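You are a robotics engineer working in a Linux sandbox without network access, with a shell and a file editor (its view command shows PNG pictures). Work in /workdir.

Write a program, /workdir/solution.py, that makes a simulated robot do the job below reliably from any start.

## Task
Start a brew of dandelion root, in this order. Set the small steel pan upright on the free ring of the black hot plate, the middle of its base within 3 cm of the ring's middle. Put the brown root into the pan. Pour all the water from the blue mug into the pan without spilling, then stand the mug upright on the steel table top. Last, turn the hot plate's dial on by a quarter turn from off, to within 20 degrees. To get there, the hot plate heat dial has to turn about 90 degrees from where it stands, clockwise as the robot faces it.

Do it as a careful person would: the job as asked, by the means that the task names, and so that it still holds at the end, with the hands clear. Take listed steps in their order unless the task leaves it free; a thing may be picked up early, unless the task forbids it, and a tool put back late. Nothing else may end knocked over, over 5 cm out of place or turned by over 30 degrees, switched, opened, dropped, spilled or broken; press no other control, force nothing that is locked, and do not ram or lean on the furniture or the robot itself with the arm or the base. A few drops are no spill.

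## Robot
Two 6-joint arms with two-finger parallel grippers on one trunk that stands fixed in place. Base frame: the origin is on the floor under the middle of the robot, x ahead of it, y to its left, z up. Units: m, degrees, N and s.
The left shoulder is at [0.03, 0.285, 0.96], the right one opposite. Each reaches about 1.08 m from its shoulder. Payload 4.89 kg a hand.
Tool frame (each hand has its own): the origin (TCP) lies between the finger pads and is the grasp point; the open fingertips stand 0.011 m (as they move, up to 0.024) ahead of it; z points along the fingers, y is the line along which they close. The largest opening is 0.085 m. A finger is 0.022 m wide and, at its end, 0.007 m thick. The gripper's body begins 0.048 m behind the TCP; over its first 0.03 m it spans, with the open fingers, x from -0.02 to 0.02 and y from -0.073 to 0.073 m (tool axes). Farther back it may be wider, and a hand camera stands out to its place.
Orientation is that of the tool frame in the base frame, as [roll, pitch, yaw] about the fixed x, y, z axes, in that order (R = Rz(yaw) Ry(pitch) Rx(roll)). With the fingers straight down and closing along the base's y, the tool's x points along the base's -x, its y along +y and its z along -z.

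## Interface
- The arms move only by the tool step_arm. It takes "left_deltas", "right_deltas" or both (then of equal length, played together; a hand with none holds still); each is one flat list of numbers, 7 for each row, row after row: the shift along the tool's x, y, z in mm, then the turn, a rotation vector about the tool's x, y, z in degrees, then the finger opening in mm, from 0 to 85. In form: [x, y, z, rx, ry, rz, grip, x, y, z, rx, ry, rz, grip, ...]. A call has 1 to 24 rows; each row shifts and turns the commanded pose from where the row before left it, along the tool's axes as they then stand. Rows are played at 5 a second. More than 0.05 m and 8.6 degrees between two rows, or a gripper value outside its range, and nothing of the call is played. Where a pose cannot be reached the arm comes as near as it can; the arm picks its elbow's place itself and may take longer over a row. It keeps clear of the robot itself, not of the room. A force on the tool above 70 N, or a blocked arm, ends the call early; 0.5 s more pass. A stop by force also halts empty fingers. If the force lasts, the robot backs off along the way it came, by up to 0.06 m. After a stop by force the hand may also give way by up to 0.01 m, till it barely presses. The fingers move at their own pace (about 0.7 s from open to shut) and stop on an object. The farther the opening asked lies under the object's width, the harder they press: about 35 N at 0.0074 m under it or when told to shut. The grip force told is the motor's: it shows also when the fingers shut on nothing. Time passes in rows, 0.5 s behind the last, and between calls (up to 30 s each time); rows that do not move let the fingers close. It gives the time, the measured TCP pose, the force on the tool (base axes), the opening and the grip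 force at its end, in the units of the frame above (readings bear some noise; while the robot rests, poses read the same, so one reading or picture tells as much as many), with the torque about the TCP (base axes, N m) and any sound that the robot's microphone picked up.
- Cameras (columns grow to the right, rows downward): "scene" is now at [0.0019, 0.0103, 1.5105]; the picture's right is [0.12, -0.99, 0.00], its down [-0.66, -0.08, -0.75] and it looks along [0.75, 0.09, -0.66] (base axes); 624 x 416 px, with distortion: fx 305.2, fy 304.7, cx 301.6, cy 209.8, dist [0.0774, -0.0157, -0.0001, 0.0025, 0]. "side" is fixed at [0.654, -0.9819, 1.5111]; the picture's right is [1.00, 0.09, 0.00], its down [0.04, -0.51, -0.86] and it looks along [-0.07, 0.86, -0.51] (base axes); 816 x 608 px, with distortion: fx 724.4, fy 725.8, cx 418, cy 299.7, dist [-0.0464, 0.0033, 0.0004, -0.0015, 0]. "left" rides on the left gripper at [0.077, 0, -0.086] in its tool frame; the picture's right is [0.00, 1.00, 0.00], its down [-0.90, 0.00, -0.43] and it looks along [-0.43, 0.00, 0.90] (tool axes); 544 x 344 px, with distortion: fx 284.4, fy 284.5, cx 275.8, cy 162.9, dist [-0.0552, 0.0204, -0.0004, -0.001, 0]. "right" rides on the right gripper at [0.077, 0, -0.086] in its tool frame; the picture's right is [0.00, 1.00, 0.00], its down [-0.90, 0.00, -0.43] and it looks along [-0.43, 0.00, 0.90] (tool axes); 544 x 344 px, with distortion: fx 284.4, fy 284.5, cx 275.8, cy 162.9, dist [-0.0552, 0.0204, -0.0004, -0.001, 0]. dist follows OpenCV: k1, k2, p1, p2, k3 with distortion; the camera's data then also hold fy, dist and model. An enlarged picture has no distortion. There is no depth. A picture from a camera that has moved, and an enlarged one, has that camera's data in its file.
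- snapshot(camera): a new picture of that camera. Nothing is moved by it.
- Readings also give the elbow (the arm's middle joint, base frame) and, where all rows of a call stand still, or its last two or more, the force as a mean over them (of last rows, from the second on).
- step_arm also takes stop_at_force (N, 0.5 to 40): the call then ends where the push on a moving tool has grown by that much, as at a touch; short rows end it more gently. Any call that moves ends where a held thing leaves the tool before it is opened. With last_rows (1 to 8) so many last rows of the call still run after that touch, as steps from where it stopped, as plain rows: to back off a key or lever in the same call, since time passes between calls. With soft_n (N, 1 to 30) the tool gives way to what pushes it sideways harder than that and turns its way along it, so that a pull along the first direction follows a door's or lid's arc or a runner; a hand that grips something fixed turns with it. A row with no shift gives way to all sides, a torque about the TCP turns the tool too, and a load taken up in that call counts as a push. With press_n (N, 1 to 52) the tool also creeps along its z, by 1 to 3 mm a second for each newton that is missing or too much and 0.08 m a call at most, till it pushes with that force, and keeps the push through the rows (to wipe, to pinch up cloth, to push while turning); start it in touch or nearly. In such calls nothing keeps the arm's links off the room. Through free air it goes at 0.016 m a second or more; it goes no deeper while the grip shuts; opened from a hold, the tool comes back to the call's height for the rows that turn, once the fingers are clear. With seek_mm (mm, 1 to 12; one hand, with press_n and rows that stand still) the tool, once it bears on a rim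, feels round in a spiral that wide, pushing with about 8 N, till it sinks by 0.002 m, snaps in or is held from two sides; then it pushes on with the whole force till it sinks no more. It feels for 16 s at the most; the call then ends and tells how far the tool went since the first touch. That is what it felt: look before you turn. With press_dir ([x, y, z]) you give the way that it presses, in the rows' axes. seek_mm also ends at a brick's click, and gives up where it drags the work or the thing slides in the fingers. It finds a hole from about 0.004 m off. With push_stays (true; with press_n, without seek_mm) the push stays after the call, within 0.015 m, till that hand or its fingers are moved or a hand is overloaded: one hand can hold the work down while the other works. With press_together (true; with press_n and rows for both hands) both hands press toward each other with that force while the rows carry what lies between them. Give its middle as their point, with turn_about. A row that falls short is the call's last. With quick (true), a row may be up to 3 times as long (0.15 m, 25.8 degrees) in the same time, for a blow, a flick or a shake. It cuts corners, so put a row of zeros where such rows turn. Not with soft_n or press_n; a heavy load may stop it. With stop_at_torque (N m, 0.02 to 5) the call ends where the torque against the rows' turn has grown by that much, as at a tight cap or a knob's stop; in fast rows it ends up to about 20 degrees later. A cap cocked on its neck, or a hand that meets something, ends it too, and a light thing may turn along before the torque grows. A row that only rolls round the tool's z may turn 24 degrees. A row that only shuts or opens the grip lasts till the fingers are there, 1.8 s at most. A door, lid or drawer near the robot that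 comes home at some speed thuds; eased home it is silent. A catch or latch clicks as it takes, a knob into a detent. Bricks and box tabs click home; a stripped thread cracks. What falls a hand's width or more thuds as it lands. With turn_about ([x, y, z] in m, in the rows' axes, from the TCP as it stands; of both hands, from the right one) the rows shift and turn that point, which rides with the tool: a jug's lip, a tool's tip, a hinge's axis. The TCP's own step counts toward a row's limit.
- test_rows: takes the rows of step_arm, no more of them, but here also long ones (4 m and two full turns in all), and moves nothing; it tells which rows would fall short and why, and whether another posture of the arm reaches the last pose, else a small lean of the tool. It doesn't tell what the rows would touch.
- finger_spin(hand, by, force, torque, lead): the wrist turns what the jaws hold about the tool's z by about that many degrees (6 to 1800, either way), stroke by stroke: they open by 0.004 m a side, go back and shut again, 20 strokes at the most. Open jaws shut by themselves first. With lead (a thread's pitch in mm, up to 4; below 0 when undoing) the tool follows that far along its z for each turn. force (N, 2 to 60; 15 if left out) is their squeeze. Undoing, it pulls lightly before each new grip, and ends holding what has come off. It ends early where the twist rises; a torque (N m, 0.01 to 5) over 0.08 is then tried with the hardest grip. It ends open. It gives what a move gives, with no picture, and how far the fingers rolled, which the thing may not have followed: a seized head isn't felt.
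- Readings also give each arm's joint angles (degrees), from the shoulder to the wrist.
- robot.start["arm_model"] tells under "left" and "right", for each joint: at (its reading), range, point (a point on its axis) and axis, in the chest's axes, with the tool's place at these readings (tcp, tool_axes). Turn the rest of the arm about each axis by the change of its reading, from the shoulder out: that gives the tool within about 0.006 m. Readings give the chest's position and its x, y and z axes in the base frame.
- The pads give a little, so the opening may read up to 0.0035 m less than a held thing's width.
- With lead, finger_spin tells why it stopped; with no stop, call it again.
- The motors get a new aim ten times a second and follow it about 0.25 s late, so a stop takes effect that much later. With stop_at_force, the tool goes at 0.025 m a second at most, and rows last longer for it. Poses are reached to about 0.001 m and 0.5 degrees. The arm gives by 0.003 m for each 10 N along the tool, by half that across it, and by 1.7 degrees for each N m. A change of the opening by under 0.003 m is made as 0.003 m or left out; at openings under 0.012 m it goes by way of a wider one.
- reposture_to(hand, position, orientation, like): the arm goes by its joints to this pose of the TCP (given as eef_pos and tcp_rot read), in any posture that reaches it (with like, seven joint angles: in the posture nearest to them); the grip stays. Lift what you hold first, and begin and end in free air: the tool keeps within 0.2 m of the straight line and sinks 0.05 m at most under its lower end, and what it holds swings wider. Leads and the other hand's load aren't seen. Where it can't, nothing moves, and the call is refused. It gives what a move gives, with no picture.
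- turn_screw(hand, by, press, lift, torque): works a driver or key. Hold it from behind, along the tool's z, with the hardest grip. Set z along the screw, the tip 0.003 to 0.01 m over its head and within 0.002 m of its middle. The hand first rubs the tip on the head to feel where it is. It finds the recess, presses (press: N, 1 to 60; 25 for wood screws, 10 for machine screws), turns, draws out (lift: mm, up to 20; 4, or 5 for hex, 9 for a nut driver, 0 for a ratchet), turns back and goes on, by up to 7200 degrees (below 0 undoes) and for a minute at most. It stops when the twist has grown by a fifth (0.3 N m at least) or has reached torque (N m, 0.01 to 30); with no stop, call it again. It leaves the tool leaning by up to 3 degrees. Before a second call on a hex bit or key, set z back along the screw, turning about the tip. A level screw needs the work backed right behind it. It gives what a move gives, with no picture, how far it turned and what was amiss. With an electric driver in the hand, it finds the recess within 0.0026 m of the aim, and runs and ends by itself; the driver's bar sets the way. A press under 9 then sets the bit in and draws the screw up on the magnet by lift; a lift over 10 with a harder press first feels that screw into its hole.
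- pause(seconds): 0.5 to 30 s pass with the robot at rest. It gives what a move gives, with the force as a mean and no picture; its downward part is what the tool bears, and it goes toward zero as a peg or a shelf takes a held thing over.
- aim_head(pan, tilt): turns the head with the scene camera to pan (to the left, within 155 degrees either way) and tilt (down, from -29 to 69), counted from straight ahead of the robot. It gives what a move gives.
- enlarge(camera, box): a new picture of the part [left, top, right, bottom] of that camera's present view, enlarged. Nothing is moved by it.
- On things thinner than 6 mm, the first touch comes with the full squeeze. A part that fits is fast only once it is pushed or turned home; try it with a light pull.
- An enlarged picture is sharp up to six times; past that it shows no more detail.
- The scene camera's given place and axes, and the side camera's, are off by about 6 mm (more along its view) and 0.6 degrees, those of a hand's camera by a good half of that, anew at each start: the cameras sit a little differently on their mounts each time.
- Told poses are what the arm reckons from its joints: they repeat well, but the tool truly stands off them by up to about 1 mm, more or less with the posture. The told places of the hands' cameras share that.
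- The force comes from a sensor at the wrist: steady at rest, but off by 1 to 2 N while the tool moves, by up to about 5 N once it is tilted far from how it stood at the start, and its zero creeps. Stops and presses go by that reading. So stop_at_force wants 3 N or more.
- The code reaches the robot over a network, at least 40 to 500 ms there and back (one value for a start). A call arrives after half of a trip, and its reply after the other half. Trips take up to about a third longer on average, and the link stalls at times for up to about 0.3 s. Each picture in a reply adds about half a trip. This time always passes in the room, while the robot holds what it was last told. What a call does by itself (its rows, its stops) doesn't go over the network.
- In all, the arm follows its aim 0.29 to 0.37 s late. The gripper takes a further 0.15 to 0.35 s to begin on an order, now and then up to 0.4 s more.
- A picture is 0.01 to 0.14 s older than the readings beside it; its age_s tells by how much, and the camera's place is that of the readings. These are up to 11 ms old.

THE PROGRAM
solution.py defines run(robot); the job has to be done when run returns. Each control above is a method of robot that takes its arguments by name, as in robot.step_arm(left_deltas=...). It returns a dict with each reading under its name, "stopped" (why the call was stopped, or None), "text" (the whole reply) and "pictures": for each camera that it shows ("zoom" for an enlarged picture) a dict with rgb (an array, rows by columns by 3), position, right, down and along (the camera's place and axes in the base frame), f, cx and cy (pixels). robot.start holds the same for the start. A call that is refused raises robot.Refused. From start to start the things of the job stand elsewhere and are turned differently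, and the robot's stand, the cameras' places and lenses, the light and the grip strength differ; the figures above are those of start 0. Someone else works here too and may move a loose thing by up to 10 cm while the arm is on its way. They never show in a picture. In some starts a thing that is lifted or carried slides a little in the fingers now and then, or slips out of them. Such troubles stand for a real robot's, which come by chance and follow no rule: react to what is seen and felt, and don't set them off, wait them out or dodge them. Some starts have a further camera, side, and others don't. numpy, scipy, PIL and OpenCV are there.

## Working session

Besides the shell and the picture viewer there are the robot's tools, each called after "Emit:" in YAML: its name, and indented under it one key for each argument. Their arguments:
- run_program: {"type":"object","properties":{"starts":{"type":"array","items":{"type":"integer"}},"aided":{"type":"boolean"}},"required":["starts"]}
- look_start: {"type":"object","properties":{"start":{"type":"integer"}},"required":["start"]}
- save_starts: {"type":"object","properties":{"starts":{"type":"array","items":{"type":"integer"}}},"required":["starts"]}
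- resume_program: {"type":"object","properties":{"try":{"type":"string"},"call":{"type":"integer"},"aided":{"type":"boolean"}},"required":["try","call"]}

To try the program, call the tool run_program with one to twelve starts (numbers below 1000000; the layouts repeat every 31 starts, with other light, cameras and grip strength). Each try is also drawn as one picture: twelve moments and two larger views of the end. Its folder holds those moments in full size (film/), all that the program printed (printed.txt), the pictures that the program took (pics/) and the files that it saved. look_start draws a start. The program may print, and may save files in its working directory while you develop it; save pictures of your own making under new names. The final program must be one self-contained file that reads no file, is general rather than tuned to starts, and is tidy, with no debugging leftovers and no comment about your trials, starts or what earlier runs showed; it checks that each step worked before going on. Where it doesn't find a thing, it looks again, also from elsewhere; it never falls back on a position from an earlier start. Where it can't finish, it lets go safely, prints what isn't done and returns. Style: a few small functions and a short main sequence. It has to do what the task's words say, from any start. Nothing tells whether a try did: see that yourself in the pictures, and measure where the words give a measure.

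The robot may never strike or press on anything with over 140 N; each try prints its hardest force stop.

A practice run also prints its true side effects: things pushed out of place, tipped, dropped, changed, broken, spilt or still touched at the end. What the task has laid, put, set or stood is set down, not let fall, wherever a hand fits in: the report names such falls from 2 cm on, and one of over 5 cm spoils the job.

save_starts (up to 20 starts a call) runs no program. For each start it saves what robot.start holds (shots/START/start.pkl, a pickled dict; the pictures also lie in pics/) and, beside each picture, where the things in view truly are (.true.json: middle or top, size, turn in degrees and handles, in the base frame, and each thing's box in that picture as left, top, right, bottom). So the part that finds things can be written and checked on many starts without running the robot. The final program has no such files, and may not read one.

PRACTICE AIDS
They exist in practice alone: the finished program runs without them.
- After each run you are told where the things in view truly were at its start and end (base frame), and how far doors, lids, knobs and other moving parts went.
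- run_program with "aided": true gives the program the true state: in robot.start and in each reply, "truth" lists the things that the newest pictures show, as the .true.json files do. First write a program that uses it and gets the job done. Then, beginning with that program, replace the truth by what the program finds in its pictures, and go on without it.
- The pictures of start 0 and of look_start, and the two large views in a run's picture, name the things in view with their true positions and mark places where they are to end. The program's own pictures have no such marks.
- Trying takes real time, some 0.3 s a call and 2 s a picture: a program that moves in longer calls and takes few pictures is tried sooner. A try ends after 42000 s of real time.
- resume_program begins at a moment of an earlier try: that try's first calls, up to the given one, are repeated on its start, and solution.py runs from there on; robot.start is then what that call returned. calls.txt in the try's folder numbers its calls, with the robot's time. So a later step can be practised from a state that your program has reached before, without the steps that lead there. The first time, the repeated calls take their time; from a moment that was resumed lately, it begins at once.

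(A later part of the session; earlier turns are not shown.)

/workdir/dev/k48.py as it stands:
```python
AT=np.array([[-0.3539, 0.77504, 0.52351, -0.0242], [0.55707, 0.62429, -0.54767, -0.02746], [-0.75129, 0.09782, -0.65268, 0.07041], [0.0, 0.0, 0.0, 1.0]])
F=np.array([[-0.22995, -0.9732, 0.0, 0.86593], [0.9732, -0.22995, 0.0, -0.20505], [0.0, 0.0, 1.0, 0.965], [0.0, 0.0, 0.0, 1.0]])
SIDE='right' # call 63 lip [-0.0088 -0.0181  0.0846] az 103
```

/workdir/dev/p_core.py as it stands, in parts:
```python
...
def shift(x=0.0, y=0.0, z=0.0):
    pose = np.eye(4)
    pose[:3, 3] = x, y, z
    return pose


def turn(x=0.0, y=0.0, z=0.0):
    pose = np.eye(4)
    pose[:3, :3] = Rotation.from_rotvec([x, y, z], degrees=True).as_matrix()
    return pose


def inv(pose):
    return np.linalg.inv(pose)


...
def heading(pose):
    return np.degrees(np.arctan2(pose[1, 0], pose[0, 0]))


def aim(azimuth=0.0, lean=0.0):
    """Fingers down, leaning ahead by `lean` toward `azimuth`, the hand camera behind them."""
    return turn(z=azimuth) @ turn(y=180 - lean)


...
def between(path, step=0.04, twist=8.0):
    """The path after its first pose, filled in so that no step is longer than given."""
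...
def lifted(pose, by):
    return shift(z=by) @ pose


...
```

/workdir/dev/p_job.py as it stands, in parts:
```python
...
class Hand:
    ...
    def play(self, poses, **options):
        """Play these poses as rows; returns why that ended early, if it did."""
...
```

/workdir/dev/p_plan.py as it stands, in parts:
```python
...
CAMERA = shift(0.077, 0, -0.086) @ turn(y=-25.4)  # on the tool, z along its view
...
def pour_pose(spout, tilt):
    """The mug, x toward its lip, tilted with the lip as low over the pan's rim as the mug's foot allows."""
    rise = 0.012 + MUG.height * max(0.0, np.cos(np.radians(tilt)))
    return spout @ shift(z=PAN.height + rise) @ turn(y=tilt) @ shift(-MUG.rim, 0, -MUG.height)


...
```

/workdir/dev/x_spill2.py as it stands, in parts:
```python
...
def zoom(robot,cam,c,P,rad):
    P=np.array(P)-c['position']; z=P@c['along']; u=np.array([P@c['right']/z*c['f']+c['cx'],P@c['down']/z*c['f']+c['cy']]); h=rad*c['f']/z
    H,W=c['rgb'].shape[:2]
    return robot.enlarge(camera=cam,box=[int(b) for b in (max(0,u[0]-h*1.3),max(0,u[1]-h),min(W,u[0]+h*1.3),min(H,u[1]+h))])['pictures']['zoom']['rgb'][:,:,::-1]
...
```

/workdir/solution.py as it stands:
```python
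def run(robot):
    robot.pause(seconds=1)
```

View /tmp/m.png

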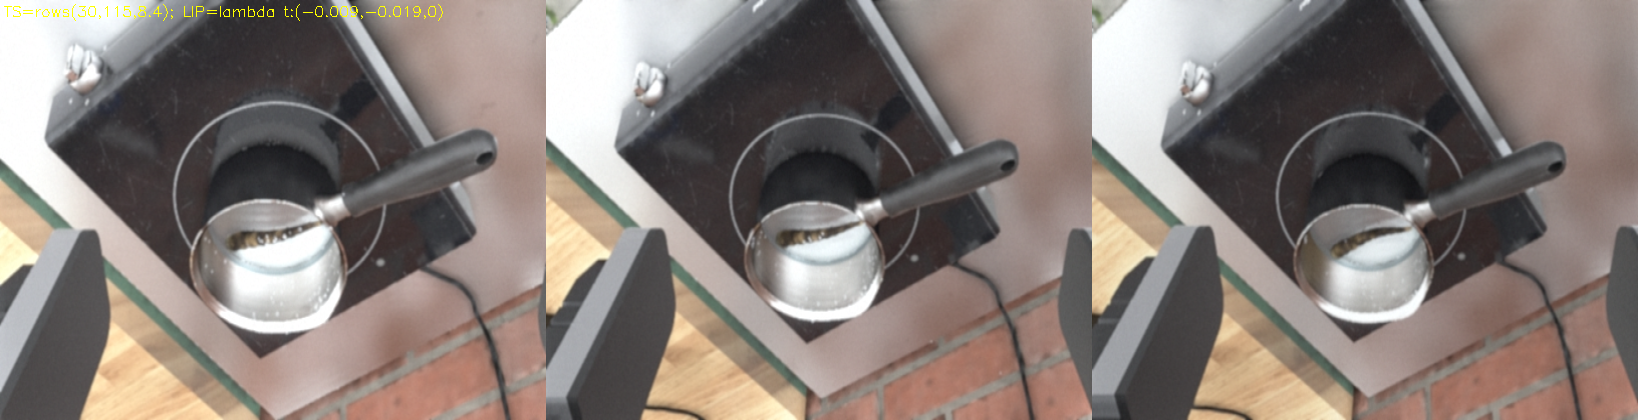

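```bash
cd /workdir; cat > dev/x_pre.py <<'EOF'
def run(robot):
    hand=Hand(robot,'right'); hand.grip=0; L=Hand(robot,'left')
    AT[:3,:3]=Rotation.from_matrix(AT[:3,:3]).as_matrix(); F[:3,:3]=Rotation.from_matrix(F[:3,:3]).as_matrix()
    G=shift(0.70,0.14,0.87)@turn(z=heading(F))
    def pose(t): return pour_pose(G,t)@AT
    print(hand.play(between([hand.pose,lifted(hand.pose,0.03),lifted(pose(0),0.14),pose(0),pose(20),pose(38)],0.02,4)))
    L.play(between([L.pose,shift(0.35,0.45,1.3)@aim(-35,45), shift(*G[:2,3],0.96)@aim(-50,55)@shift(z=-0.33)@inv(CAMERA)],0.04,7))
    c=robot.snapshot(camera='left')['pictures']['left']; ims=[]
    for t in range(42,66,2):
        hand.play([pose(t)]*3)
        ims.append(cv2.resize(zoom(robot,'left',c,G[:3,3]+(0,0,0.085),0.08),(325,250),interpolation=cv2.INTER_AREA)); cv2.putText(ims[-1],'%.0f'%t,(3,16),0,0.5,(0,255,255),1)
    cv2.imwrite('watch.png',np.vstack([np.hstack(ims[k:k+4]) for k in range(0,len(ims),4)]))
EOF
cat dev/p_core.py dev/p_plan.py dev/p_see.py dev/p_job.py dev/x_spill2.py dev/k48.py dev/x_pre.py > solution.py
```

```text
(no output)
```

Emit:
resume_program:
  try: "036_start48"
  call: 63

```text
start 48: the program ran to its end; ended at 149 s after 28 calls; force stops 0; side effects: mug tipped; spilled 33 ml or g; mug is still touched; something was spilt; picture: runs/047_start48/film.png
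truly, at the start (base frame, m): milk pan middle [0.907, 0.086, 0.949], turned 180.0 degrees; hot plate top [0.865, -0.2, 0.965], turned -90.0 degrees; dandelion root middle [0.599, -0.06, 0.908], turned -85.0 degrees; enamel mug middle [0.648, 0.373, 0.94], turned 8.0 degrees; cooking table top top [0.874, 0.15, 0.9], turned -90.0 degrees; hot plate heat dial middle [0.669, -0.28, 0.937], turned to 210.0 degrees (shut 210.0, open 0.0); mini oven temperature dial middle [0.733, 0.268, 1.092], turned to -0.0 degrees (shut 0.0, open 270.0); mini oven timer dial middle [0.733, 0.268, 0.994], turned to -0.0 degrees (shut 0.0, open 270.0)
truly, at the end (base frame, m): milk pan middle [0.86, -0.129, 1.014], turned 93.0 degrees; dandelion root middle [0.855, -0.196, 1.011], turned -86.0 degrees; enamel mug middle [0.734, 0.098, 0.997], turned 22.0 degrees; cooking table top top [0.874, 0.15, 0.9], turned -90.0 degrees; hot plate heat dial middle [0.669, -0.28, 0.937], turned to 210.0 degrees (shut 210.0, open 0.0); mini oven temperature dial middle [0.733, 0.268, 1.092], turned to -0.0 degrees (shut 0.0, open 270.0); mini oven timer dial middle [0.733, 0.268, 0.994], turned to -0.0 degrees (shut 0.0, open 270.0); mini oven door middle [0.747, 0.489, 1.043], turned to -0.0 degrees (shut 0.0, open 88.0); hot plate middle [0.845, -0.2, 0.932], turned -90.0 degrees; mini oven cord middle [1.148, 0.157, 0.949]
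truly, parts that move: hot plate heat dial turns from 210 (shut) to 0 (open) degrees: 210 at the start, 210 to 210 on the way, 210 at the end; mini oven temperature dial turns from 0 (shut) to 270 (open) degrees: -0 at the start, -0 to -0 on the way, -0 at the end; mini oven timer dial turns from 0 (shut) to 270 (open) degrees: -0 at the start, -0 to -0 on the way, -0 at the end; kettle lid turns from 0 (shut) to 82 (open) degrees: -0 at the start, -0 to -0 on the way, -0 at the end; mini oven door turns from 0 (shut) to 88 (open) degrees: -0 at the start, -0 to -0 on the way, -0 at the end
None
```

View /workdir/runs/047_start48/watch.png

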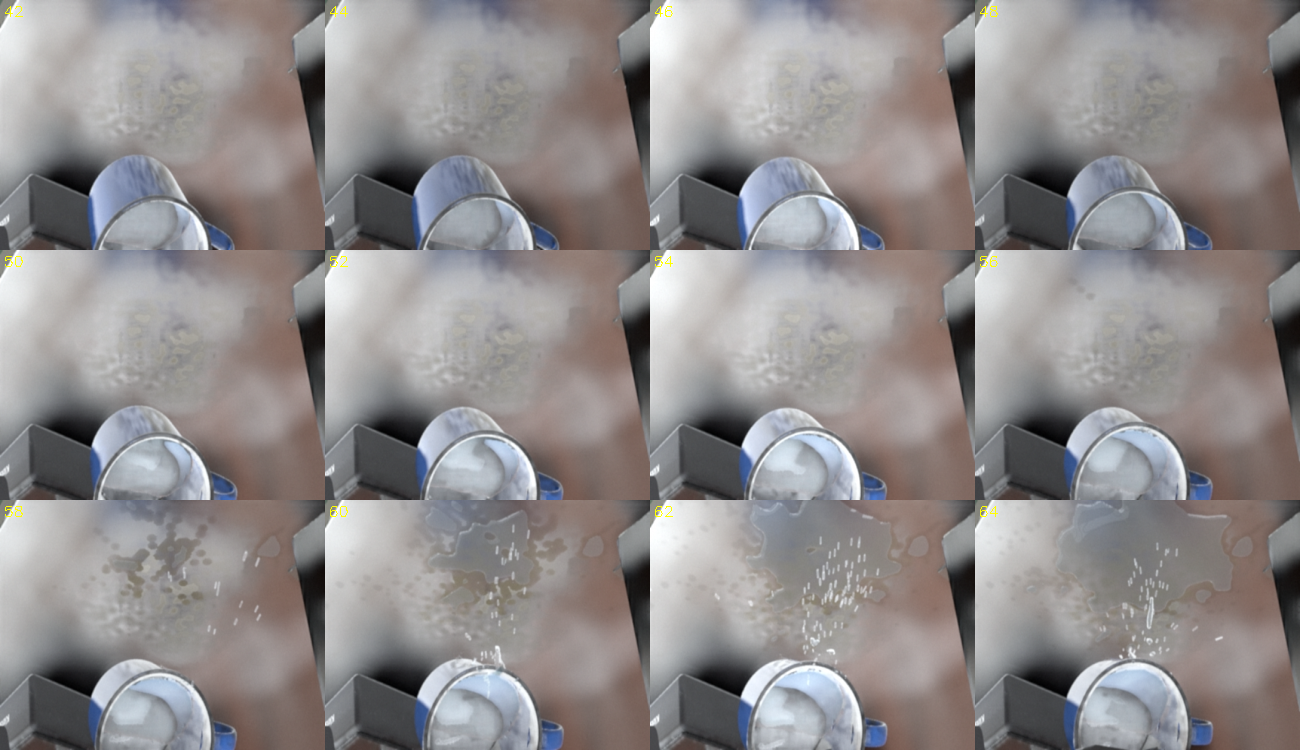

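```bash
cd /workdir; tail -28 runs/047_start48/calls.txt | tr '\n' ';'
```

```text
64 123.4 s step_arm;65 127.2 s step_arm;66 132.4 s step_arm;67 132.5 s snapshot;68 133.8 s step_arm;69 133.9 s enlarge;70 135.2 s step_arm;71 135.3 s enlarge;72 136.6 s step_arm;73 136.7 s enlarge;74 138.0 s step_arm;75 138.1 s enlarge;76 139.4 s step_arm;77 139.4 s enlarge;78 140.8 s step_arm;79 140.8 s enlarge;80 142.2 s step_arm;81 142.3 s enlarge;82 143.6 s step_arm;83 143.7 s enlarge;84 145.0 s step_arm;85 145.1 s enlarge;86 146.4 s step_arm;87 146.5 s enlarge;88 147.8 s step_arm;89 147.9 s enlarge;90 149.2 s step_arm;91 149.3 s enlarge;
```

```bash
cd /workdir; cat > dev/x_pre2.py <<'EOF'
def run(robot):
    hand=Hand(robot,'right'); hand.grip=0
    AT[:3,:3]=Rotation.from_matrix(AT[:3,:3]).as_matrix(); F[:3,:3]=Rotation.from_matrix(F[:3,:3]).as_matrix()
    G=shift(0.70,0.14,0.87)@turn(z=heading(F))
    hand.play([pour_pose(G,t)@AT for t in range(54,0,-6)]); robot.pause(seconds=2)
    print(hand.play(between([hand.pose,lifted(pour_pose(G,0),0.14)@AT,lifted(pour_pose(F,0),0.03)@AT,pour_pose(F,0)@AT,pour_pose(F,20)@AT],0.02,4)))
    robot.pause(seconds=2)
EOF
cat dev/p_core.py dev/p_plan.py dev/p_see.py dev/p_job.py dev/x_spill2.py dev/k48.py dev/x_pre2.py > solution.py
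cat > dev/x_q.py <<'EOF'
def NOTE(*a): pass
def run(robot):
    hand=Hand(robot,SIDE); hand.grip=0
    AT[:3,:3]=Rotation.from_matrix(AT[:3,:3]).as_matrix(); F[:3,:3]=Rotation.from_matrix(F[:3,:3]).as_matrix()
    def pose(t): return pour_pose(F@shift(*LIP(t)),t)@AT
    hand.play(between([hand.pose,pose(TS[0][0])],0.01,2))
    for ts in TS: hand.play([pose(t) for t in ts])
    robot.pause(seconds=2.5)
    hand.play(between([hand.pose]+[pose(t) for t in range(110,5,-10)],0.02,5.1)); robot.pause(seconds=1)
def rows(a,b,rate):
    t=np.arange(a,b,rate/5)[1:].tolist()+[b]; return [t[k:k+24] for k in range(0,len(t),24)]
EOF
cat > dev/xq.sh <<'EOF'
cd /workdir; cat dev/p_core.py dev/p_plan.py dev/p_see.py dev/p_job.py dev/x_q.py dev/$1 > solution.py; echo "$2" >> solution.py
EOF
```

```text
(no output)
```

Emit:
resume_program:
  try: "047_start48"
  call: 86

```text
start 48: the program ran to its end; ended at 162 s after 5 calls; force stops 0; side effects: spilled 14 ml or g; mug is still touched; something was spilt; picture: runs/048_start48/film.png
truly, at the start (base frame, m): milk pan middle [0.907, 0.086, 0.949], turned 180.0 degrees; hot plate top [0.865, -0.2, 0.965], turned -90.0 degrees; dandelion root middle [0.599, -0.06, 0.908], turned -85.0 degrees; enamel mug middle [0.648, 0.373, 0.94], turned 8.0 degrees; cooking table top top [0.874, 0.15, 0.9], turned -90.0 degrees; hot plate heat dial middle [0.669, -0.28, 0.937], turned to 210.0 degrees (shut 210.0, open 0.0); mini oven temperature dial middle [0.733, 0.268, 1.092], turned to -0.0 degrees (shut 0.0, open 270.0); mini oven timer dial middle [0.733, 0.268, 0.994], turned to -0.0 degrees (shut 0.0, open 270.0)
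truly, at the end (base frame, m): milk pan middle [0.86, -0.129, 1.014], turned 93.0 degrees; hot plate top [0.865, -0.2, 0.965], turned -90.0 degrees; dandelion root middle [0.855, -0.196, 1.011], turned -86.0 degrees; pan top [0.86, -0.204, 0.97], turned 93.0 degrees; enamel mug middle [0.9, -0.24, 1.095], turned 25.0 degrees; cooking table top top [0.874, 0.15, 0.9], turned -90.0 degrees; hot plate heat dial middle [0.669, -0.28, 0.937], turned to 210.0 degrees (shut 210.0, open 0.0); mini oven temperature dial middle [0.733, 0.268, 1.092], turned to -0.0 degrees (shut 0.0, open 270.0); mini oven timer dial middle [0.733, 0.268, 0.994], turned to -0.0 degrees (shut 0.0, open 270.0); hot plate middle [0.845, -0.2, 0.932], turned -90.0 degrees; mini oven door middle [0.747, 0.489, 1.043], turned to -0.0 degrees (shut 0.0, open 88.0); hot plate plug middle [1.188, -0.12, 1.12], turned -90.0 degrees; hot plate cord middle [1.131, -0.136, 0.952]; kettle lid middle [0.881, -0.705, 1.125], turned to -0.0 degrees (shut 0.0, open 82.0)
truly, parts that move: hot plate heat dial turns from 210 (shut) to 0 (open) degrees: 210 at the start, 210 to 210 on the way, 210 at the end; mini oven temperature dial turns from 0 (shut) to 270 (open) degrees: -0 at the start, -0 to -0 on the way, -0 at the end; mini oven timer dial turns from 0 (shut) to 270 (open) degrees: -0 at the start, -0 to -0 on the way, -0 at the end; kettle lid turns from 0 (shut) to 82 (open) degrees: -0 at the start, -0 to -0 on the way, -0 at the end; mini oven door turns from 0 (shut) to 88 (open) degrees: -0 at the start, -0 to -0 on the way, -0 at the end
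None
```

```bash
cd /workdir; tail -1 runs/048_start48/calls.txt
```

```text
91 162.2 s pause
```

```bash
sh /workdir/dev/xq.sh k48.py "TS=rows(30,115,8.4); LIP=lambda t:(-0.009,-0.019,0)"
```

```text
(no output)
```

Emit:
resume_program:
  try: "048_start48"
  call: 91

```text
start 48: the program ran to its end; ended at 186 s after 7 calls; force stops 0; side effects: spilled 14 ml or g; mug is still touched; something was spilt; picture: runs/049_start48/film.png
truly, at the start (base frame, m): milk pan middle [0.907, 0.086, 0.949], turned 180.0 degrees; hot plate top [0.865, -0.2, 0.965], turned -90.0 degrees; dandelion root middle [0.599, -0.06, 0.908], turned -85.0 degrees; enamel mug middle [0.648, 0.373, 0.94], turned 8.0 degrees; cooking table top top [0.874, 0.15, 0.9], turned -90.0 degrees; hot plate heat dial middle [0.669, -0.28, 0.937], turned to 210.0 degrees (shut 210.0, open 0.0); mini oven temperature dial middle [0.733, 0.268, 1.092], turned to -0.0 degrees (shut 0.0, open 270.0); mini oven timer dial middle [0.733, 0.268, 0.994], turned to -0.0 degrees (shut 0.0, open 270.0)
truly, at the end (base frame, m): milk pan middle [0.86, -0.129, 1.014], turned 93.0 degrees; hot plate top [0.865, -0.2, 0.965], turned -90.0 degrees; dandelion root middle [0.855, -0.196, 1.011], turned -86.0 degrees; pan top [0.86, -0.204, 0.97], turned 93.0 degrees; enamel mug middle [0.919, -0.239, 1.092], turned 23.0 degrees; cooking table top top [0.874, 0.15, 0.9], turned -90.0 degrees; hot plate heat dial middle [0.669, -0.28, 0.937], turned to 210.0 degrees (shut 210.0, open 0.0); mini oven temperature dial middle [0.733, 0.268, 1.092], turned to -0.0 degrees (shut 0.0, open 270.0); mini oven timer dial middle [0.733, 0.268, 0.994], turned to -0.0 degrees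 (shut 0.0, open 270.0); hot plate middle [0.845, -0.2, 0.932], turned -90.0 degrees; mini oven door middle [0.747, 0.489, 1.043], turned to -0.0 degrees (shut 0.0, open 88.0); hot plate plug middle [1.188, -0.12, 1.12], turned -90.0 degrees; hot plate cord middle [1.131, -0.136, 0.952]; kettle lid middle [0.881, -0.705, 1.125], turned to -0.0 degrees (shut 0.0, open 82.0); kettle base cord middle [1.111, -0.637, 0.953]
truly, parts that move: hot plate heat dial turns from 210 (shut) to 0 (open) degrees: 210 at the start, 210 to 210 on the way, 210 at the end; mini oven temperature dial turns from 0 (shut) to 270 (open) degrees: -0 at the start, -0 to -0 on the way, -0 at the end; mini oven timer dial turns from 0 (shut) to 270 (open) degrees: -0 at the start, -0 to -0 on the way, -0 at the end; mini oven door turns from 0 (shut) to 88 (open) degrees: -0 at the start, -0 to -0 on the way, -0 at the end; kettle lid turns from 0 (shut) to 82 (open) degrees: -0 at the start, -0 to -0 on the way, -0 at the end
```

```bash
sh /workdir/dev/xq.sh k48.py "TS=rows(30,115,8.4); LIP=lambda t:(-0.009,0,0)"
```

```text
(no output)
```

Emit:
resume_program:
  try: "048_start48"
  call: 91

```text
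start 48: the program ran to its end; ended at 186 s after 7 calls; force stops 0; side effects: spilled 14 ml or g; mug is still touched; something was spilt; picture: runs/050_start48/film.png
truly, at the start (base frame, m): milk pan middle [0.907, 0.086, 0.949], turned 180.0 degrees; hot plate top [0.865, -0.2, 0.965], turned -90.0 degrees; dandelion root middle [0.599, -0.06, 0.908], turned -85.0 degrees; enamel mug middle [0.648, 0.373, 0.94], turned 8.0 degrees; cooking table top top [0.874, 0.15, 0.9], turned -90.0 degrees; hot plate heat dial middle [0.669, -0.28, 0.937], turned to 210.0 degrees (shut 210.0, open 0.0); mini oven temperature dial middle [0.733, 0.268, 1.092], turned to -0.0 degrees (shut 0.0, open 270.0); mini oven timer dial middle [0.733, 0.268, 0.994], turned to -0.0 degrees (shut 0.0, open 270.0)
truly, at the end (base frame, m): milk pan middle [0.86, -0.129, 1.014], turned 93.0 degrees; hot plate top [0.865, -0.2, 0.965], turned -90.0 degrees; dandelion root middle [0.855, -0.196, 1.011], turned -86.0 degrees; pan top [0.859, -0.204, 0.97], turned 93.0 degrees; enamel mug middle [0.901, -0.242, 1.092], turned 25.0 degrees; cooking table top top [0.874, 0.15, 0.9], turned -90.0 degrees; hot plate heat dial middle [0.669, -0.28, 0.937], turned to 210.0 degrees (shut 210.0, open 0.0); mini oven temperature dial middle [0.733, 0.268, 1.092], turned to -0.0 degrees (shut 0.0, open 270.0); mini oven timer dial middle [0.733, 0.268, 0.994], turned to -0.0 degrees (shut 0.0, open 270.0); hot plate middle [0.845, -0.2, 0.932], turned -90.0 degrees; mini oven door middle [0.747, 0.489, 1.043], turned to -0.0 degrees (shut 0.0, open 88.0); hot plate plug middle [1.188, -0.12, 1.12], turned -90.0 degrees; hot plate cord middle [1.131, -0.136, 0.952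]; kettle lid middle [0.881, -0.705, 1.125], turned to -0.0 degrees (shut 0.0, open 82.0)
truly, parts that move: hot plate heat dial turns from 210 (shut) to 0 (open) degrees: 210 at the start, 210 to 210 on the way, 210 at the end; mini oven temperature dial turns from 0 (shut) to 270 (open) degrees: -0 at the start, -0 to -0 on the way, -0 at the end; mini oven timer dial turns from 0 (shut) to 270 (open) degrees: -0 at the start, -0 to -0 on the way, -0 at the end; mini oven door turns from 0 (shut) to 88 (open) degrees: -0 at the start, -0 to -0 on the way, -0 at the end; kettle lid turns from 0 (shut) to 82 (open) degrees: -0 at the start, -0 to -0 on the way, -0 at the end
```

```bash
sh /workdir/dev/xq.sh k48.py "TS=rows(35,115,16.8); LIP=lambda t:(-0.009,-0.019,0)"
```

```text
(no output)
```

Emit:
resume_program:
  try: "048_start48"
  call: 91

```text
start 48: the program ran to its end; ended at 180 s after 5 calls; force stops 0; side effects: spilled 14 ml or g; mug is still touched; something was spilt; picture: runs/051_start48/film.png
truly, at the start (base frame, m): milk pan middle [0.907, 0.086, 0.949], turned 180.0 degrees; hot plate top [0.865, -0.2, 0.965], turned -90.0 degrees; dandelion root middle [0.599, -0.06, 0.908], turned -85.0 degrees; enamel mug middle [0.648, 0.373, 0.94], turned 8.0 degrees; cooking table top top [0.874, 0.15, 0.9], turned -90.0 degrees; hot plate heat dial middle [0.669, -0.28, 0.937], turned to 210.0 degrees (shut 210.0, open 0.0); mini oven temperature dial middle [0.733, 0.268, 1.092], turned to -0.0 degrees (shut 0.0, open 270.0); mini oven timer dial middle [0.733, 0.268, 0.994], turned to -0.0 degrees (shut 0.0, open 270.0)
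truly, at the end (base frame, m): milk pan middle [0.86, -0.129, 1.014], turned 93.0 degrees; hot plate top [0.865, -0.2, 0.965], turned -90.0 degrees; dandelion root middle [0.855, -0.196, 1.011], turned -86.0 degrees; pan top [0.86, -0.204, 0.97], turned 93.0 degrees; enamel mug middle [0.919, -0.239, 1.092], turned 23.0 degrees; cooking table top top [0.874, 0.15, 0.9], turned -90.0 degrees; hot plate heat dial middle [0.669, -0.28, 0.937], turned to 210.0 degrees (shut 210.0, open 0.0); mini oven temperature dial middle [0.733, 0.268, 1.092], turned to -0.0 degrees (shut 0.0, open 270.0); mini oven timer dial middle [0.733, 0.268, 0.994], turned to -0.0 degrees (shut 0.0, open 270.0); hot plate middle [0.845, -0.2, 0.932], turned -90.0 degrees; mini oven door middle [0.747, 0.489, 1.043], turned to -0.0 degrees (shut 0.0, open 88.0); hot plate plug middle [1.188, -0.12, 1.12], turned -90.0 degrees; hot plate cord middle [1.131, -0.136, 0.952]; kettle lid middle [0.881, -0.705, 1.125], turned to -0.0 degrees (shut 0.0, open 82.0); kettle base cord middle [1.111, -0.637, 0.953]
truly, parts that move: hot plate heat dial turns from 210 (shut) to 0 (open) degrees: 210 at the start, 210 to 210 on the way, 210 at the end; mini oven temperature dial turns from 0 (shut) to 270 (open) degrees: -0 at the start, -0 to -0 on the way, -0 at the end; mini oven timer dial turns from 0 (shut) to 270 (open) degrees: -0 at the start, -0 to -0 on the way, -0 at the end; mini oven door turns from 0 (shut) to 88 (open) degrees: -0 at the start, -0 to -0 on the way, -0 at the end; kettle lid turns from 0 (shut) to 82 (open) degrees: -0 at the start, -0 to -0 on the way, -0 at the end
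```

```bash
cd /workdir; cat > dev/k34.py <<'EOF'
hold=np.array([[-0.7938,-0.0111,0.6081,-0.0104],[-0.0871,0.9916,-0.0955,0.0375],[-0.602,-0.1287,-0.7881,0.0854],[0,0,0,1]])
AT=turn(z=-312)@hold; F=shift(0.811,-0.153,0.965)@turn(z=-97.4); SIDE='right'
EOF
cat > dev/x_pre3.py <<'EOF'
def run(robot):
    hand=Hand(robot,'right'); hand.grip=0
    AT[:3,:3]=Rotation.from_matrix(AT[:3,:3]).as_matrix(); F[:3,:3]=Rotation.from_matrix(F[:3,:3]).as_matrix()
    G=shift(0.66,0.14,0.87)@turn(z=heading(F))
    def pose(t): return pour_pose(G,t)@AT
    print(hand.play(between([hand.pose,lifted(hand.pose,0.03),lifted(pose(0),0.14),pose(0),pose(20),pose(40)],0.02,4)))
    hand.play([pose(t) for t in np.linspace(41,UPTO,10)]+[pose(UPTO)]*6)
    hand.play([pose(t) for t in range(44,0,-6)]); robot.pause(seconds=2)
    print(hand.play(between([hand.pose,lifted(pour_pose(G,0),0.14)@AT,lifted(pour_pose(F,0),0.03)@AT,pour_pose(F,0)@AT,pour_pose(F,20)@AT],0.02,4)))
    r=robot.pause(seconds=2); t=next(t for t in r['truth'] if t['name']=='dandelion root'); R=inv(F)@shift(*t['centre'])@turn(z=t['yaw']); print(R[:3,3].round(3),heading(R),t['tilt'])
UPTO=53
EOF
cat dev/p_core.py dev/p_plan.py dev/p_see.py dev/p_job.py dev/x_spill2.py dev/k34.py dev/x_pre3.py > solution.py
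```

```text
(no output)
```

Emit:
resume_program:
  try: "026_start34"
  call: 68
  aided: true

```text
start 34: the program crashed; ended at 132 s after 2 calls; force stops 0; side effects: mug is still touched; picture: runs/052_start34/film.png
truly, at the start (base frame, m): milk pan middle [0.844, 0.097, 0.949], turned 180.0 degrees; hot plate top [0.815, -0.15, 0.965], turned -90.0 degrees; dandelion root middle [0.569, 0.071, 0.908], turned -122.0 degrees; enamel mug middle [0.598, 0.336, 0.94], turned 87.0 degrees; cooking table top top [0.824, 0.2, 0.9], turned -90.0 degrees; hot plate heat dial middle [0.619, -0.23, 0.937], turned to 210.0 degrees (shut 210.0, open 0.0); mini oven temperature dial middle [0.683, 0.318, 1.092], turned to -0.0 degrees (shut 0.0, open 270.0); hot plate middle [0.795, -0.15, 0.932], turned -90.0 degrees; mini oven timer dial middle [0.683, 0.318, 0.994], turned to -0.0 degrees (shut 0.0, open 270.0)
truly, at the end (base frame, m): milk pan middle [0.813, -0.078, 1.014], turned 91.0 degrees; dandelion root middle [0.822, -0.155, 1.01], turned -121.0 degrees; enamel mug middle [0.754, 0.014, 1.138], turned -27.0 degrees; cooking table top top [0.824, 0.2, 0.9], turned -90.0 degrees; hot plate heat dial middle [0.619, -0.23, 0.937], turned to 210.0 degrees (shut 210.0, open 0.0); mini oven temperature dial middle [0.683, 0.318, 1.092], turned to -0.0 degrees (shut 0.0, open 270.0); hot plate middle [0.795, -0.15, 0.932], turned -90.0 degrees; mini oven timer dial middle [0.683, 0.318, 0.994], turned to -0.0 degrees (shut 0.0, open 270.0); mini oven plug middle [1.138, 0.16, 1.12], turned -90.0 degrees; hot plate plug middle [1.138, -0.07, 1.12], turned -90.0 degrees; hot plate cord middle [1.081, -0.086, 0.952]; mini oven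 cord middle [1.098, 0.207, 0.949]
truly, parts that move: hot plate heat dial turns from 210 (shut) to 0 (open) degrees: 210 at the start, 210 to 210 on the way, 210 at the end; mini oven temperature dial turns from 0 (shut) to 270 (open) degrees: -0 at the start, -0 to -0 on the way, -0 at the end; mini oven timer dial turns from 0 (shut) to 270 (open) degrees: -0 at the start, -0 to -0 on the way, -0 at the end
it fell short
Traceback (most recent call last):
  File "solution.py", line 1103, in run
    hand.play([pose(t) for t in np.linspace(41,UPTO,10)]+[pose(UPTO)]*6)
    ~~~~~~~~~^^^^^^^^^^^^^^^^^^^^^^^^^^^^^^^^^^^^^^^^^^^^^^^^^^^^^^^^^^^
  File "solution.py", line 734, in play
    stopped = self.read(self.robot.step_arm(**{self.side + "_deltas": list(map(float, rows))}, **options))
                        ~~~~~~~~~~~~~~~~~~~^^^^^^^^^^^^^^^^^^^^^^^^^^^^^^^^^^^^^^^^^^^^^^^^^^^^^^^^^^^^^^
Refused: row 1 steps farther than a row can; nothing moved
```

```bash
cd /workdir; tail -1 runs/052_start34/calls.txt
```

```text
69 132.3 s step_arm
```

```bash
cd /workdir; sed -i 's/G=shift(0.66,0.14,0.87)/G=shift(0.69,-0.13,0.95)/; s/lifted(pose(0),0.14)/lifted(pose(0),0.04)/; s/lifted(pour_pose(G,0),0.14)/lifted(pour_pose(G,0),0.04)/' dev/x_pre3.py; cat dev/p_core.py dev/p_plan.py dev/p_see.py dev/p_job.py dev/x_spill2.py dev/k34.py dev/x_pre3.py > solution.py
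```

```text
(no output)
```

Emit:
resume_program:
  try: "026_start34"
  call: 68
  aided: true

```text
start 34: the program crashed; ended at 139 s after 3 calls; force stops 0; side effects: mug tipped; mug is still touched; picture: runs/053_start34/film.png
truly, at the start (base frame, m): milk pan middle [0.844, 0.097, 0.949], turned 180.0 degrees; hot plate top [0.815, -0.15, 0.965], turned -90.0 degrees; dandelion root middle [0.569, 0.071, 0.908], turned -122.0 degrees; enamel mug middle [0.598, 0.336, 0.94], turned 87.0 degrees; cooking table top top [0.824, 0.2, 0.9], turned -90.0 degrees; hot plate heat dial middle [0.619, -0.23, 0.937], turned to 210.0 degrees (shut 210.0, open 0.0); mini oven temperature dial middle [0.683, 0.318, 1.092], turned to -0.0 degrees (shut 0.0, open 270.0); hot plate middle [0.795, -0.15, 0.932], turned -90.0 degrees; mini oven timer dial middle [0.683, 0.318, 0.994], turned to -0.0 degrees (shut 0.0, open 270.0)
truly, at the end (base frame, m): milk pan middle [0.813, -0.078, 1.014], turned 91.0 degrees; dandelion root middle [0.822, -0.155, 1.01], turned -121.0 degrees; enamel mug middle [0.708, -0.083, 1.086], turned -29.0 degrees; cooking table top top [0.824, 0.2, 0.9], turned -90.0 degrees; hot plate heat dial middle [0.619, -0.23, 0.937], turned to 210.0 degrees (shut 210.0, open 0.0); hot plate middle [0.795, -0.15, 0.932], turned -90.0 degrees; mini oven temperature dial middle [0.683, 0.318, 1.092], turned to -0.0 degrees (shut 0.0, open 270.0); hot plate cord middle [1.081, -0.086, 0.952]; hot plate plug middle [1.138, -0.07, 1.12], turned -90.0 degrees; mini oven timer dial middle [0.683, 0.318, 0.994], turned to -0.0 degrees (shut 0.0, open 270.0)
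truly, parts that move: hot plate heat dial turns from 210 (shut) to 0 (open) degrees: 210 at the start, 210 to 210 on the way, 210 at the end; mini oven temperature dial turns from 0 (shut) to 270 (open) degrees: -0 at the start, -0 to -0 on the way, -0 at the end; mini oven timer dial turns from 0 (shut) to 270 (open) degrees: -0 at the start, -0 to -0 on the way, -0 at the end
None
Traceback (most recent call last):
  File "solution.py", line 1104, in run
    hand.play([pose(t) for t in range(44,0,-6)]); robot.pause(seconds=2)
    ~~~~~~~~~^^^^^^^^^^^^^^^^^^^^^^^^^^^^^^^^^^^
  File "solution.py", line 734, in play
    stopped = self.read(self.robot.step_arm(**{self.side + "_deltas": list(map(float, rows))}, **options))
                        ~~~~~~~~~~~~~~~~~~~^^^^^^^^^^^^^^^^^^^^^^^^^^^^^^^^^^^^^^^^^^^^^^^^^^^^^^^^^^^^^^
Refused: row 1 steps farther than a row can; nothing moved
```

```bash
cd /workdir; tail -1 runs/053_start34/calls.txt
```

```text
70 138.9 s step_arm
```

```bash
cd /workdir; sed -i '/lifted(hand.pose,0.03)/d; s/np.linspace(41,UPTO,10)/[54,55]/; s/range(44,0,-6)/range(50,0,-6)/; s/UPTO=53/UPTO=56/' dev/x_pre3.py; cat dev/p_core.py dev/p_plan.py dev/p_see.py dev/p_job.py dev/x_spill2.py dev/k34.py dev/x_pre3.py > solution.py
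```

```text
(no output)
```

Emit:
resume_program:
  try: "053_start34"
  call: 70
  aided: true

```text
start 34: the program ran to its end; ended at 153 s after 5 calls; force stops 0; side effects: spilled 9 ml or g; mug is still touched; something was spilt; picture: runs/054_start34/film.png
truly, at the start (base frame, m): milk pan middle [0.844, 0.097, 0.949], turned 180.0 degrees; hot plate top [0.815, -0.15, 0.965], turned -90.0 degrees; dandelion root middle [0.569, 0.071, 0.908], turned -122.0 degrees; enamel mug middle [0.598, 0.336, 0.94], turned 87.0 degrees; cooking table top top [0.824, 0.2, 0.9], turned -90.0 degrees; hot plate heat dial middle [0.619, -0.23, 0.937], turned to 210.0 degrees (shut 210.0, open 0.0); mini oven temperature dial middle [0.683, 0.318, 1.092], turned to -0.0 degrees (shut 0.0, open 270.0); hot plate middle [0.795, -0.15, 0.932], turned -90.0 degrees; mini oven timer dial middle [0.683, 0.318, 0.994], turned to -0.0 degrees (shut 0.0, open 270.0)
truly, at the end (base frame, m): milk pan middle [0.813, -0.078, 1.014], turned 91.0 degrees; hot plate top [0.815, -0.15, 0.965], turned -90.0 degrees; dandelion root middle [0.822, -0.155, 1.01], turned -121.0 degrees; pan top [0.81, -0.153, 0.97], turned 91.0 degrees; enamel mug middle [0.816, -0.118, 1.121], turned -36.0 degrees; cooking table top top [0.824, 0.2, 0.9], turned -90.0 degrees; hot plate heat dial middle [0.619, -0.23, 0.937], turned to 210.0 degrees (shut 210.0, open 0.0); hot plate middle [0.795, -0.15, 0.932], turned -90.0 degrees; hot plate plug middle [1.138, -0.07, 1.12], turned -90.0 degrees; hot plate cord middle [1.081, -0.086, 0.952]; mini oven plug middle [1.138, 0.16, 1.12], turned -90.0 degrees; mini oven temperature dial middle [0.683, 0.318, 1.092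], turned to -0.0 degrees (shut 0.0, open 270.0); mini oven cord middle [1.098, 0.207, 0.949]
truly, parts that move: hot plate heat dial turns from 210 (shut) to 0 (open) degrees: 210 at the start, 210 to 210 on the way, 210 at the end; mini oven temperature dial turns from 0 (shut) to 270 (open) degrees: -0 at the start, -0 to -0 on the way, -0 at the end; mini oven timer dial turns from 0 (shut) to 270 (open) degrees: -0 at the start, -0 to -0 on the way, -0 at the end
it fell short
[0.001 0.011 0.045] -23.599999999999998 30
```

```bash
cd /workdir; tail -1 runs/054_start34/calls.txt
```

```text
75 153.4 s pause
```

```bash
sh /workdir/dev/xq.sh k34.py "TS=rows(30,115,8.4); LIP=lambda t:(-0.009,0.014,0)"
```

```text
(no output)
```

Emit:
resume_program:
  try: "054_start34"
  call: 75

```text
start 34: the program ran to its end; ended at 178 s after 7 calls; force stops 0; side effects: spilled 6 ml or g; mug is still touched; something was spilt; picture: runs/055_start34/film.png
truly, at the start (base frame, m): milk pan middle [0.844, 0.097, 0.949], turned 180.0 degrees; hot plate top [0.815, -0.15, 0.965], turned -90.0 degrees; dandelion root middle [0.569, 0.071, 0.908], turned -122.0 degrees; enamel mug middle [0.598, 0.336, 0.94], turned 87.0 degrees; cooking table top top [0.824, 0.2, 0.9], turned -90.0 degrees; hot plate heat dial middle [0.619, -0.23, 0.937], turned to 210.0 degrees (shut 210.0, open 0.0); mini oven temperature dial middle [0.683, 0.318, 1.092], turned to -0.0 degrees (shut 0.0, open 270.0); hot plate middle [0.795, -0.15, 0.932], turned -90.0 degrees; mini oven timer dial middle [0.683, 0.318, 0.994], turned to -0.0 degrees (shut 0.0, open 270.0)
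truly, at the end (base frame, m): milk pan middle [0.813, -0.078, 1.014], turned 91.0 degrees; hot plate top [0.815, -0.15, 0.965], turned -90.0 degrees; dandelion root middle [0.824, -0.154, 1.006], turned -121.0 degrees; pan top [0.81, -0.153, 0.97], turned 91.0 degrees; enamel mug middle [0.847, -0.11, 1.094], turned -36.0 degrees; cooking table top top [0.824, 0.2, 0.9], turned -90.0 degrees; hot plate heat dial middle [0.619, -0.23, 0.937], turned to 210.0 degrees (shut 210.0, open 0.0); hot plate middle [0.795, -0.15, 0.932], turned -90.0 degrees; hot plate plug middle [1.138, -0.07, 1.12], turned -90.0 degrees; hot plate cord middle [1.081, -0.086, 0.952]; mini oven plug middle [1.138, 0.16, 1.12], turned -90.0 degrees; mini oven cord middle [1.098, 0.207, 0.949]; mini oven temperature dial middle [0.683, 0.318, 1.092], turned to -0.0 degrees (shut 0.0, open 270.0)
truly, parts that move: hot plate heat dial turns from 210 (shut) to 0 (open) degrees: 210 at the start, 210 to 210 on the way, 210 at the end; mini oven temperature dial turns from 0 (shut) to 270 (open) degrees: -0 at the start, -0 to -0 on the way, -0 at the end; mini oven timer dial turns from 0 (shut) to 270 (open) degrees: -0 at the start, -0 to -0 on the way, -0 at the end
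```

```bash
sh /workdir/dev/xq.sh k34.py "TS=rows(35,115,16.8); LIP=lambda t:(-0.009,0.014,0)"
```

```text
(no output)
```

Emit:
resume_program:
  try: "054_start34"
  call: 75

```text
start 34: the program ran to its end; ended at 172 s after 5 calls; force stops 0; side effects: spilled 5 ml or g; mug is still touched; something was spilt; picture: runs/056_start34/film.png
truly, at the start (base frame, m): milk pan middle [0.844, 0.097, 0.949], turned 180.0 degrees; hot plate top [0.815, -0.15, 0.965], turned -90.0 degrees; dandelion root middle [0.569, 0.071, 0.908], turned -122.0 degrees; enamel mug middle [0.598, 0.336, 0.94], turned 87.0 degrees; cooking table top top [0.824, 0.2, 0.9], turned -90.0 degrees; hot plate heat dial middle [0.619, -0.23, 0.937], turned to 210.0 degrees (shut 210.0, open 0.0); mini oven temperature dial middle [0.683, 0.318, 1.092], turned to -0.0 degrees (shut 0.0, open 270.0); hot plate middle [0.795, -0.15, 0.932], turned -90.0 degrees; mini oven timer dial middle [0.683, 0.318, 0.994], turned to -0.0 degrees (shut 0.0, open 270.0)
truly, at the end (base frame, m): milk pan middle [0.813, -0.078, 1.014], turned 91.0 degrees; hot plate top [0.815, -0.15, 0.965], turned -90.0 degrees; dandelion root middle [0.825, -0.155, 1.007], turned -121.0 degrees; pan top [0.81, -0.153, 0.97], turned 91.0 degrees; enamel mug middle [0.847, -0.11, 1.094], turned -36.0 degrees; cooking table top top [0.824, 0.2, 0.9], turned -90.0 degrees; hot plate heat dial middle [0.619, -0.23, 0.937], turned to 210.0 degrees (shut 210.0, open 0.0); hot plate middle [0.795, -0.15, 0.932], turned -90.0 degrees; hot plate plug middle [1.138, -0.07, 1.12], turned -90.0 degrees; hot plate cord middle [1.081, -0.086, 0.952]; mini oven plug middle [1.138, 0.16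, 1.12], turned -90.0 degrees; mini oven cord middle [1.098, 0.207, 0.949]; mini oven temperature dial middle [0.683, 0.318, 1.092], turned to -0.0 degrees (shut 0.0, open 270.0)
truly, parts that move: hot plate heat dial turns from 210 (shut) to 0 (open) degrees: 210 at the start, 210 to 210 on the way, 210 at the end; mini oven temperature dial turns from 0 (shut) to 270 (open) degrees: -0 at the start, -0 to -0 on the way, -0 at the end; mini oven timer dial turns from 0 (shut) to 270 (open) degrees: -0 at the start, -0 to -0 on the way, -0 at the end
```

```bash
sh /workdir/dev/xq.sh k34.py "TS=rows(30,115,8.4); LIP=lambda t:(-0.009,-0.033,0)"
```

```text
(no output)
```

Emit:
resume_program:
  try: "054_start34"
  call: 75

```text
start 34: the program ran to its end; ended at 178 s after 7 calls; force stops 0; side effects: spilled 19 ml or g; mug is still touched; something was spilt; picture: runs/057_start34/film.png
truly, at the start (base frame, m): milk pan middle [0.844, 0.097, 0.949], turned 180.0 degrees; hot plate top [0.815, -0.15, 0.965], turned -90.0 degrees; dandelion root middle [0.569, 0.071, 0.908], turned -122.0 degrees; enamel mug middle [0.598, 0.336, 0.94], turned 87.0 degrees; cooking table top top [0.824, 0.2, 0.9], turned -90.0 degrees; hot plate heat dial middle [0.619, -0.23, 0.937], turned to 210.0 degrees (shut 210.0, open 0.0); mini oven temperature dial middle [0.683, 0.318, 1.092], turned to -0.0 degrees (shut 0.0, open 270.0); hot plate middle [0.795, -0.15, 0.932], turned -90.0 degrees; mini oven timer dial middle [0.683, 0.318, 0.994], turned to -0.0 degrees (shut 0.0, open 270.0)
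truly, at the end (base frame, m): milk pan middle [0.813, -0.078, 1.014], turned 91.0 degrees; dandelion root middle [0.822, -0.155, 1.01], turned -121.0 degrees; enamel mug middle [0.8, -0.104, 1.094], turned -35.0 degrees; cooking table top top [0.824, 0.2, 0.9], turned -90.0 degrees; hot plate heat dial middle [0.619, -0.23, 0.937], turned to 210.0 degrees (shut 210.0, open 0.0); hot plate middle [0.795, -0.15, 0.932], turned -90.0 degrees; hot plate plug middle [1.138, -0.07, 1.12], turned -90.0 degrees; hot plate cord middle [1.081, -0.086, 0.952]; mini oven plug middle [1.138, 0.16, 1.12], turned -90.0 degrees; mini oven temperature dial middle [0.683, 0.318, 1.092], turned to -0.0 degrees (shut 0.0, open 270.0); mini oven timer dial middle [0.683, 0.318, 0.994], turned to -0.0 degrees (shut 0.0, open 270.0); mini oven cord middle [1.098, 0.207, 0.949]
truly, parts that move: hot plate heat dial turns from 210 (shut) to 0 (open) degrees: 210 at the start, 210 to 210 on the way, 210 at the end; mini oven temperature dial turns from 0 (shut) to 270 (open) degrees: -0 at the start, -0 to -0 on the way, -0 at the end; mini oven timer dial turns from 0 (shut) to 270 (open) degrees: -0 at the start, -0 to -0 on the way, -0 at the end
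```

```bash
sh /workdir/dev/xq.sh k34.py "TS=rows(35,115,16.8); LIP=lambda t:(-0.009,-0.033,0)"
```

```text
(no output)
```

Emit:
resume_program:
  try: "054_start34"
  call: 75

```text
start 34: the program ran to its end; ended at 172 s after 5 calls; force stops 0; side effects: spilled 7 ml or g; mug is still touched; something was spilt; picture: runs/058_start34/film.png
truly, at the start (base frame, m): milk pan middle [0.844, 0.097, 0.949], turned 180.0 degrees; hot plate top [0.815, -0.15, 0.965], turned -90.0 degrees; dandelion root middle [0.569, 0.071, 0.908], turned -122.0 degrees; enamel mug middle [0.598, 0.336, 0.94], turned 87.0 degrees; cooking table top top [0.824, 0.2, 0.9], turned -90.0 degrees; hot plate heat dial middle [0.619, -0.23, 0.937], turned to 210.0 degrees (shut 210.0, open 0.0); mini oven temperature dial middle [0.683, 0.318, 1.092], turned to -0.0 degrees (shut 0.0, open 270.0); hot plate middle [0.795, -0.15, 0.932], turned -90.0 degrees; mini oven timer dial middle [0.683, 0.318, 0.994], turned to -0.0 degrees (shut 0.0, open 270.0)
truly, at the end (base frame, m): milk pan middle [0.813, -0.078, 1.014], turned 91.0 degrees; dandelion root middle [0.826, -0.155, 1.007], turned -121.0 degrees; enamel mug middle [0.8, -0.104, 1.094], turned -35.0 degrees; cooking table top top [0.824, 0.2, 0.9], turned -90.0 degrees; hot plate heat dial middle [0.619, -0.23, 0.937], turned to 210.0 degrees (shut 210.0, open 0.0); hot plate middle [0.795, -0.15, 0.932], turned -90.0 degrees; hot plate plug middle [1.138, -0.07, 1.12], turned -90.0 degrees; hot plate cord middle [1.081, -0.086, 0.952]; mini oven plug middle [1.138, 0.16, 1.12], turned -90.0 degrees; mini oven temperature dial middle [0.683, 0.318, 1.092], turned to -0.0 degrees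 (shut 0.0, open 270.0); mini oven timer dial middle [0.683, 0.318, 0.994], turned to -0.0 degrees (shut 0.0, open 270.0); mini oven cord middle [1.098, 0.207, 0.949]
truly, parts that move: hot plate heat dial turns from 210 (shut) to 0 (open) degrees: 210 at the start, 210 to 210 on the way, 210 at the end; mini oven temperature dial turns from 0 (shut) to 270 (open) degrees: -0 at the start, -0 to -0 on the way, -0 at the end; mini oven timer dial turns from 0 (shut) to 270 (open) degrees: -0 at the start, -0 to -0 on the way, -0 at the end
```

```bash
sh /workdir/dev/xq.sh k34.py "TS=rows(35,115,16.8); LIP=lambda t:(-0.033,0,0)"
```

```text
(no output)
```

Emit:
resume_program:
  try: "054_start34"
  call: 75

```text
start 34: the program ran to its end; ended at 172 s after 5 calls; force stops 0; side effects: spilled 5 ml or g; mug is still touched; something was spilt; picture: runs/059_start34/film.png
truly, at the start (base frame, m): milk pan middle [0.844, 0.097, 0.949], turned 180.0 degrees; hot plate top [0.815, -0.15, 0.965], turned -90.0 degrees; dandelion root middle [0.569, 0.071, 0.908], turned -122.0 degrees; enamel mug middle [0.598, 0.336, 0.94], turned 87.0 degrees; cooking table top top [0.824, 0.2, 0.9], turned -90.0 degrees; hot plate heat dial middle [0.619, -0.23, 0.937], turned to 210.0 degrees (shut 210.0, open 0.0); mini oven temperature dial middle [0.683, 0.318, 1.092], turned to -0.0 degrees (shut 0.0, open 270.0); hot plate middle [0.795, -0.15, 0.932], turned -90.0 degrees; mini oven timer dial middle [0.683, 0.318, 0.994], turned to -0.0 degrees (shut 0.0, open 270.0)
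truly, at the end (base frame, m): milk pan middle [0.813, -0.078, 1.014], turned 91.0 degrees; dandelion root middle [0.822, -0.155, 1.01], turned -121.0 degrees; enamel mug middle [0.835, -0.085, 1.093], turned -35.0 degrees; cooking table top top [0.824, 0.2, 0.9], turned -90.0 degrees; hot plate heat dial middle [0.619, -0.23, 0.937], turned to 210.0 degrees (shut 210.0, open 0.0); hot plate middle [0.795, -0.15, 0.932], turned -90.0 degrees; hot plate plug middle [1.138, -0.07, 1.12], turned -90.0 degrees; hot plate cord middle [1.081, -0.086, 0.952]; mini oven plug middle [1.138, 0.16, 1.12], turned -90.0 degrees; mini oven temperature dial middle [0.683, 0.318, 1.092], turned to -0.0 degrees (shut 0.0, open 270.0); mini oven cord middle [1.098, 0.207, 0.949]; mini oven timer dial middle [0.683, 0.318, 0.994], turned to -0.0 degrees (shut 0.0, open 270.0)
truly, parts that move: hot plate heat dial turns from 210 (shut) to 0 (open) degrees: 210 at the start, 210 to 210 on the way, 210 at the end; mini oven temperature dial turns from 0 (shut) to 270 (open) degrees: -0 at the start, -0 to -0 on the way, -0 at the end; mini oven timer dial turns from 0 (shut) to 270 (open) degrees: -0 at the start, -0 to -0 on the way, -0 at the end
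```

```bash
sh /workdir/dev/xq.sh k34.py "TS=rows(35,115,16.8); LIP=lambda t:(0.015,0,0)"
```

```text
(no output)
```

Emit:
resume_program:
  try: "054_start34"
  call: 75

```text
start 34: the program ran to its end; ended at 172 s after 5 calls; force stops 0; side effects: spilled 5 ml or g; mug is still touched; something was spilt; picture: runs/060_start34/film.png
truly, at the start (base frame, m): milk pan middle [0.844, 0.097, 0.949], turned 180.0 degrees; hot plate top [0.815, -0.15, 0.965], turned -90.0 degrees; dandelion root middle [0.569, 0.071, 0.908], turned -122.0 degrees; enamel mug middle [0.598, 0.336, 0.94], turned 87.0 degrees; cooking table top top [0.824, 0.2, 0.9], turned -90.0 degrees; hot plate heat dial middle [0.619, -0.23, 0.937], turned to 210.0 degrees (shut 210.0, open 0.0); mini oven temperature dial middle [0.683, 0.318, 1.092], turned to -0.0 degrees (shut 0.0, open 270.0); hot plate middle [0.795, -0.15, 0.932], turned -90.0 degrees; mini oven timer dial middle [0.683, 0.318, 0.994], turned to -0.0 degrees (shut 0.0, open 270.0)
truly, at the end (base frame, m): milk pan middle [0.813, -0.078, 1.014], turned 91.0 degrees; hot plate top [0.815, -0.15, 0.965], turned -90.0 degrees; dandelion root middle [0.826, -0.155, 1.007], turned -121.0 degrees; pan top [0.81, -0.153, 0.97], turned 91.0 degrees; enamel mug middle [0.833, -0.134, 1.094], turned -36.0 degrees; cooking table top top [0.824, 0.2, 0.9], turned -90.0 degrees; hot plate heat dial middle [0.619, -0.23, 0.937], turned to 210.0 degrees (shut 210.0, open 0.0); hot plate middle [0.795, -0.15, 0.932], turned -90.0 degrees; hot plate plug middle [1.138, -0.07, 1.12], turned -90.0 degrees; hot plate cord middle [1.081, -0.086, 0.952]; mini oven plug middle [1.138, 0.16, 1.12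], turned -90.0 degrees; mini oven temperature dial middle [0.683, 0.318, 1.092], turned to -0.0 degrees (shut 0.0, open 270.0); mini oven cord middle [1.098, 0.207, 0.949]
truly, parts that move: hot plate heat dial turns from 210 (shut) to 0 (open) degrees: 210 at the start, 210 to 210 on the way, 210 at the end; mini oven temperature dial turns from 0 (shut) to 270 (open) degrees: -0 at the start, -0 to -0 on the way, -0 at the end; mini oven timer dial turns from 0 (shut) to 270 (open) degrees: -0 at the start, -0 to -0 on the way, -0 at the end; kettle lid turns from 0 (shut) to 82 (open) degrees: -0 at the start, -0 to -0 on the way, -0 at the end
```

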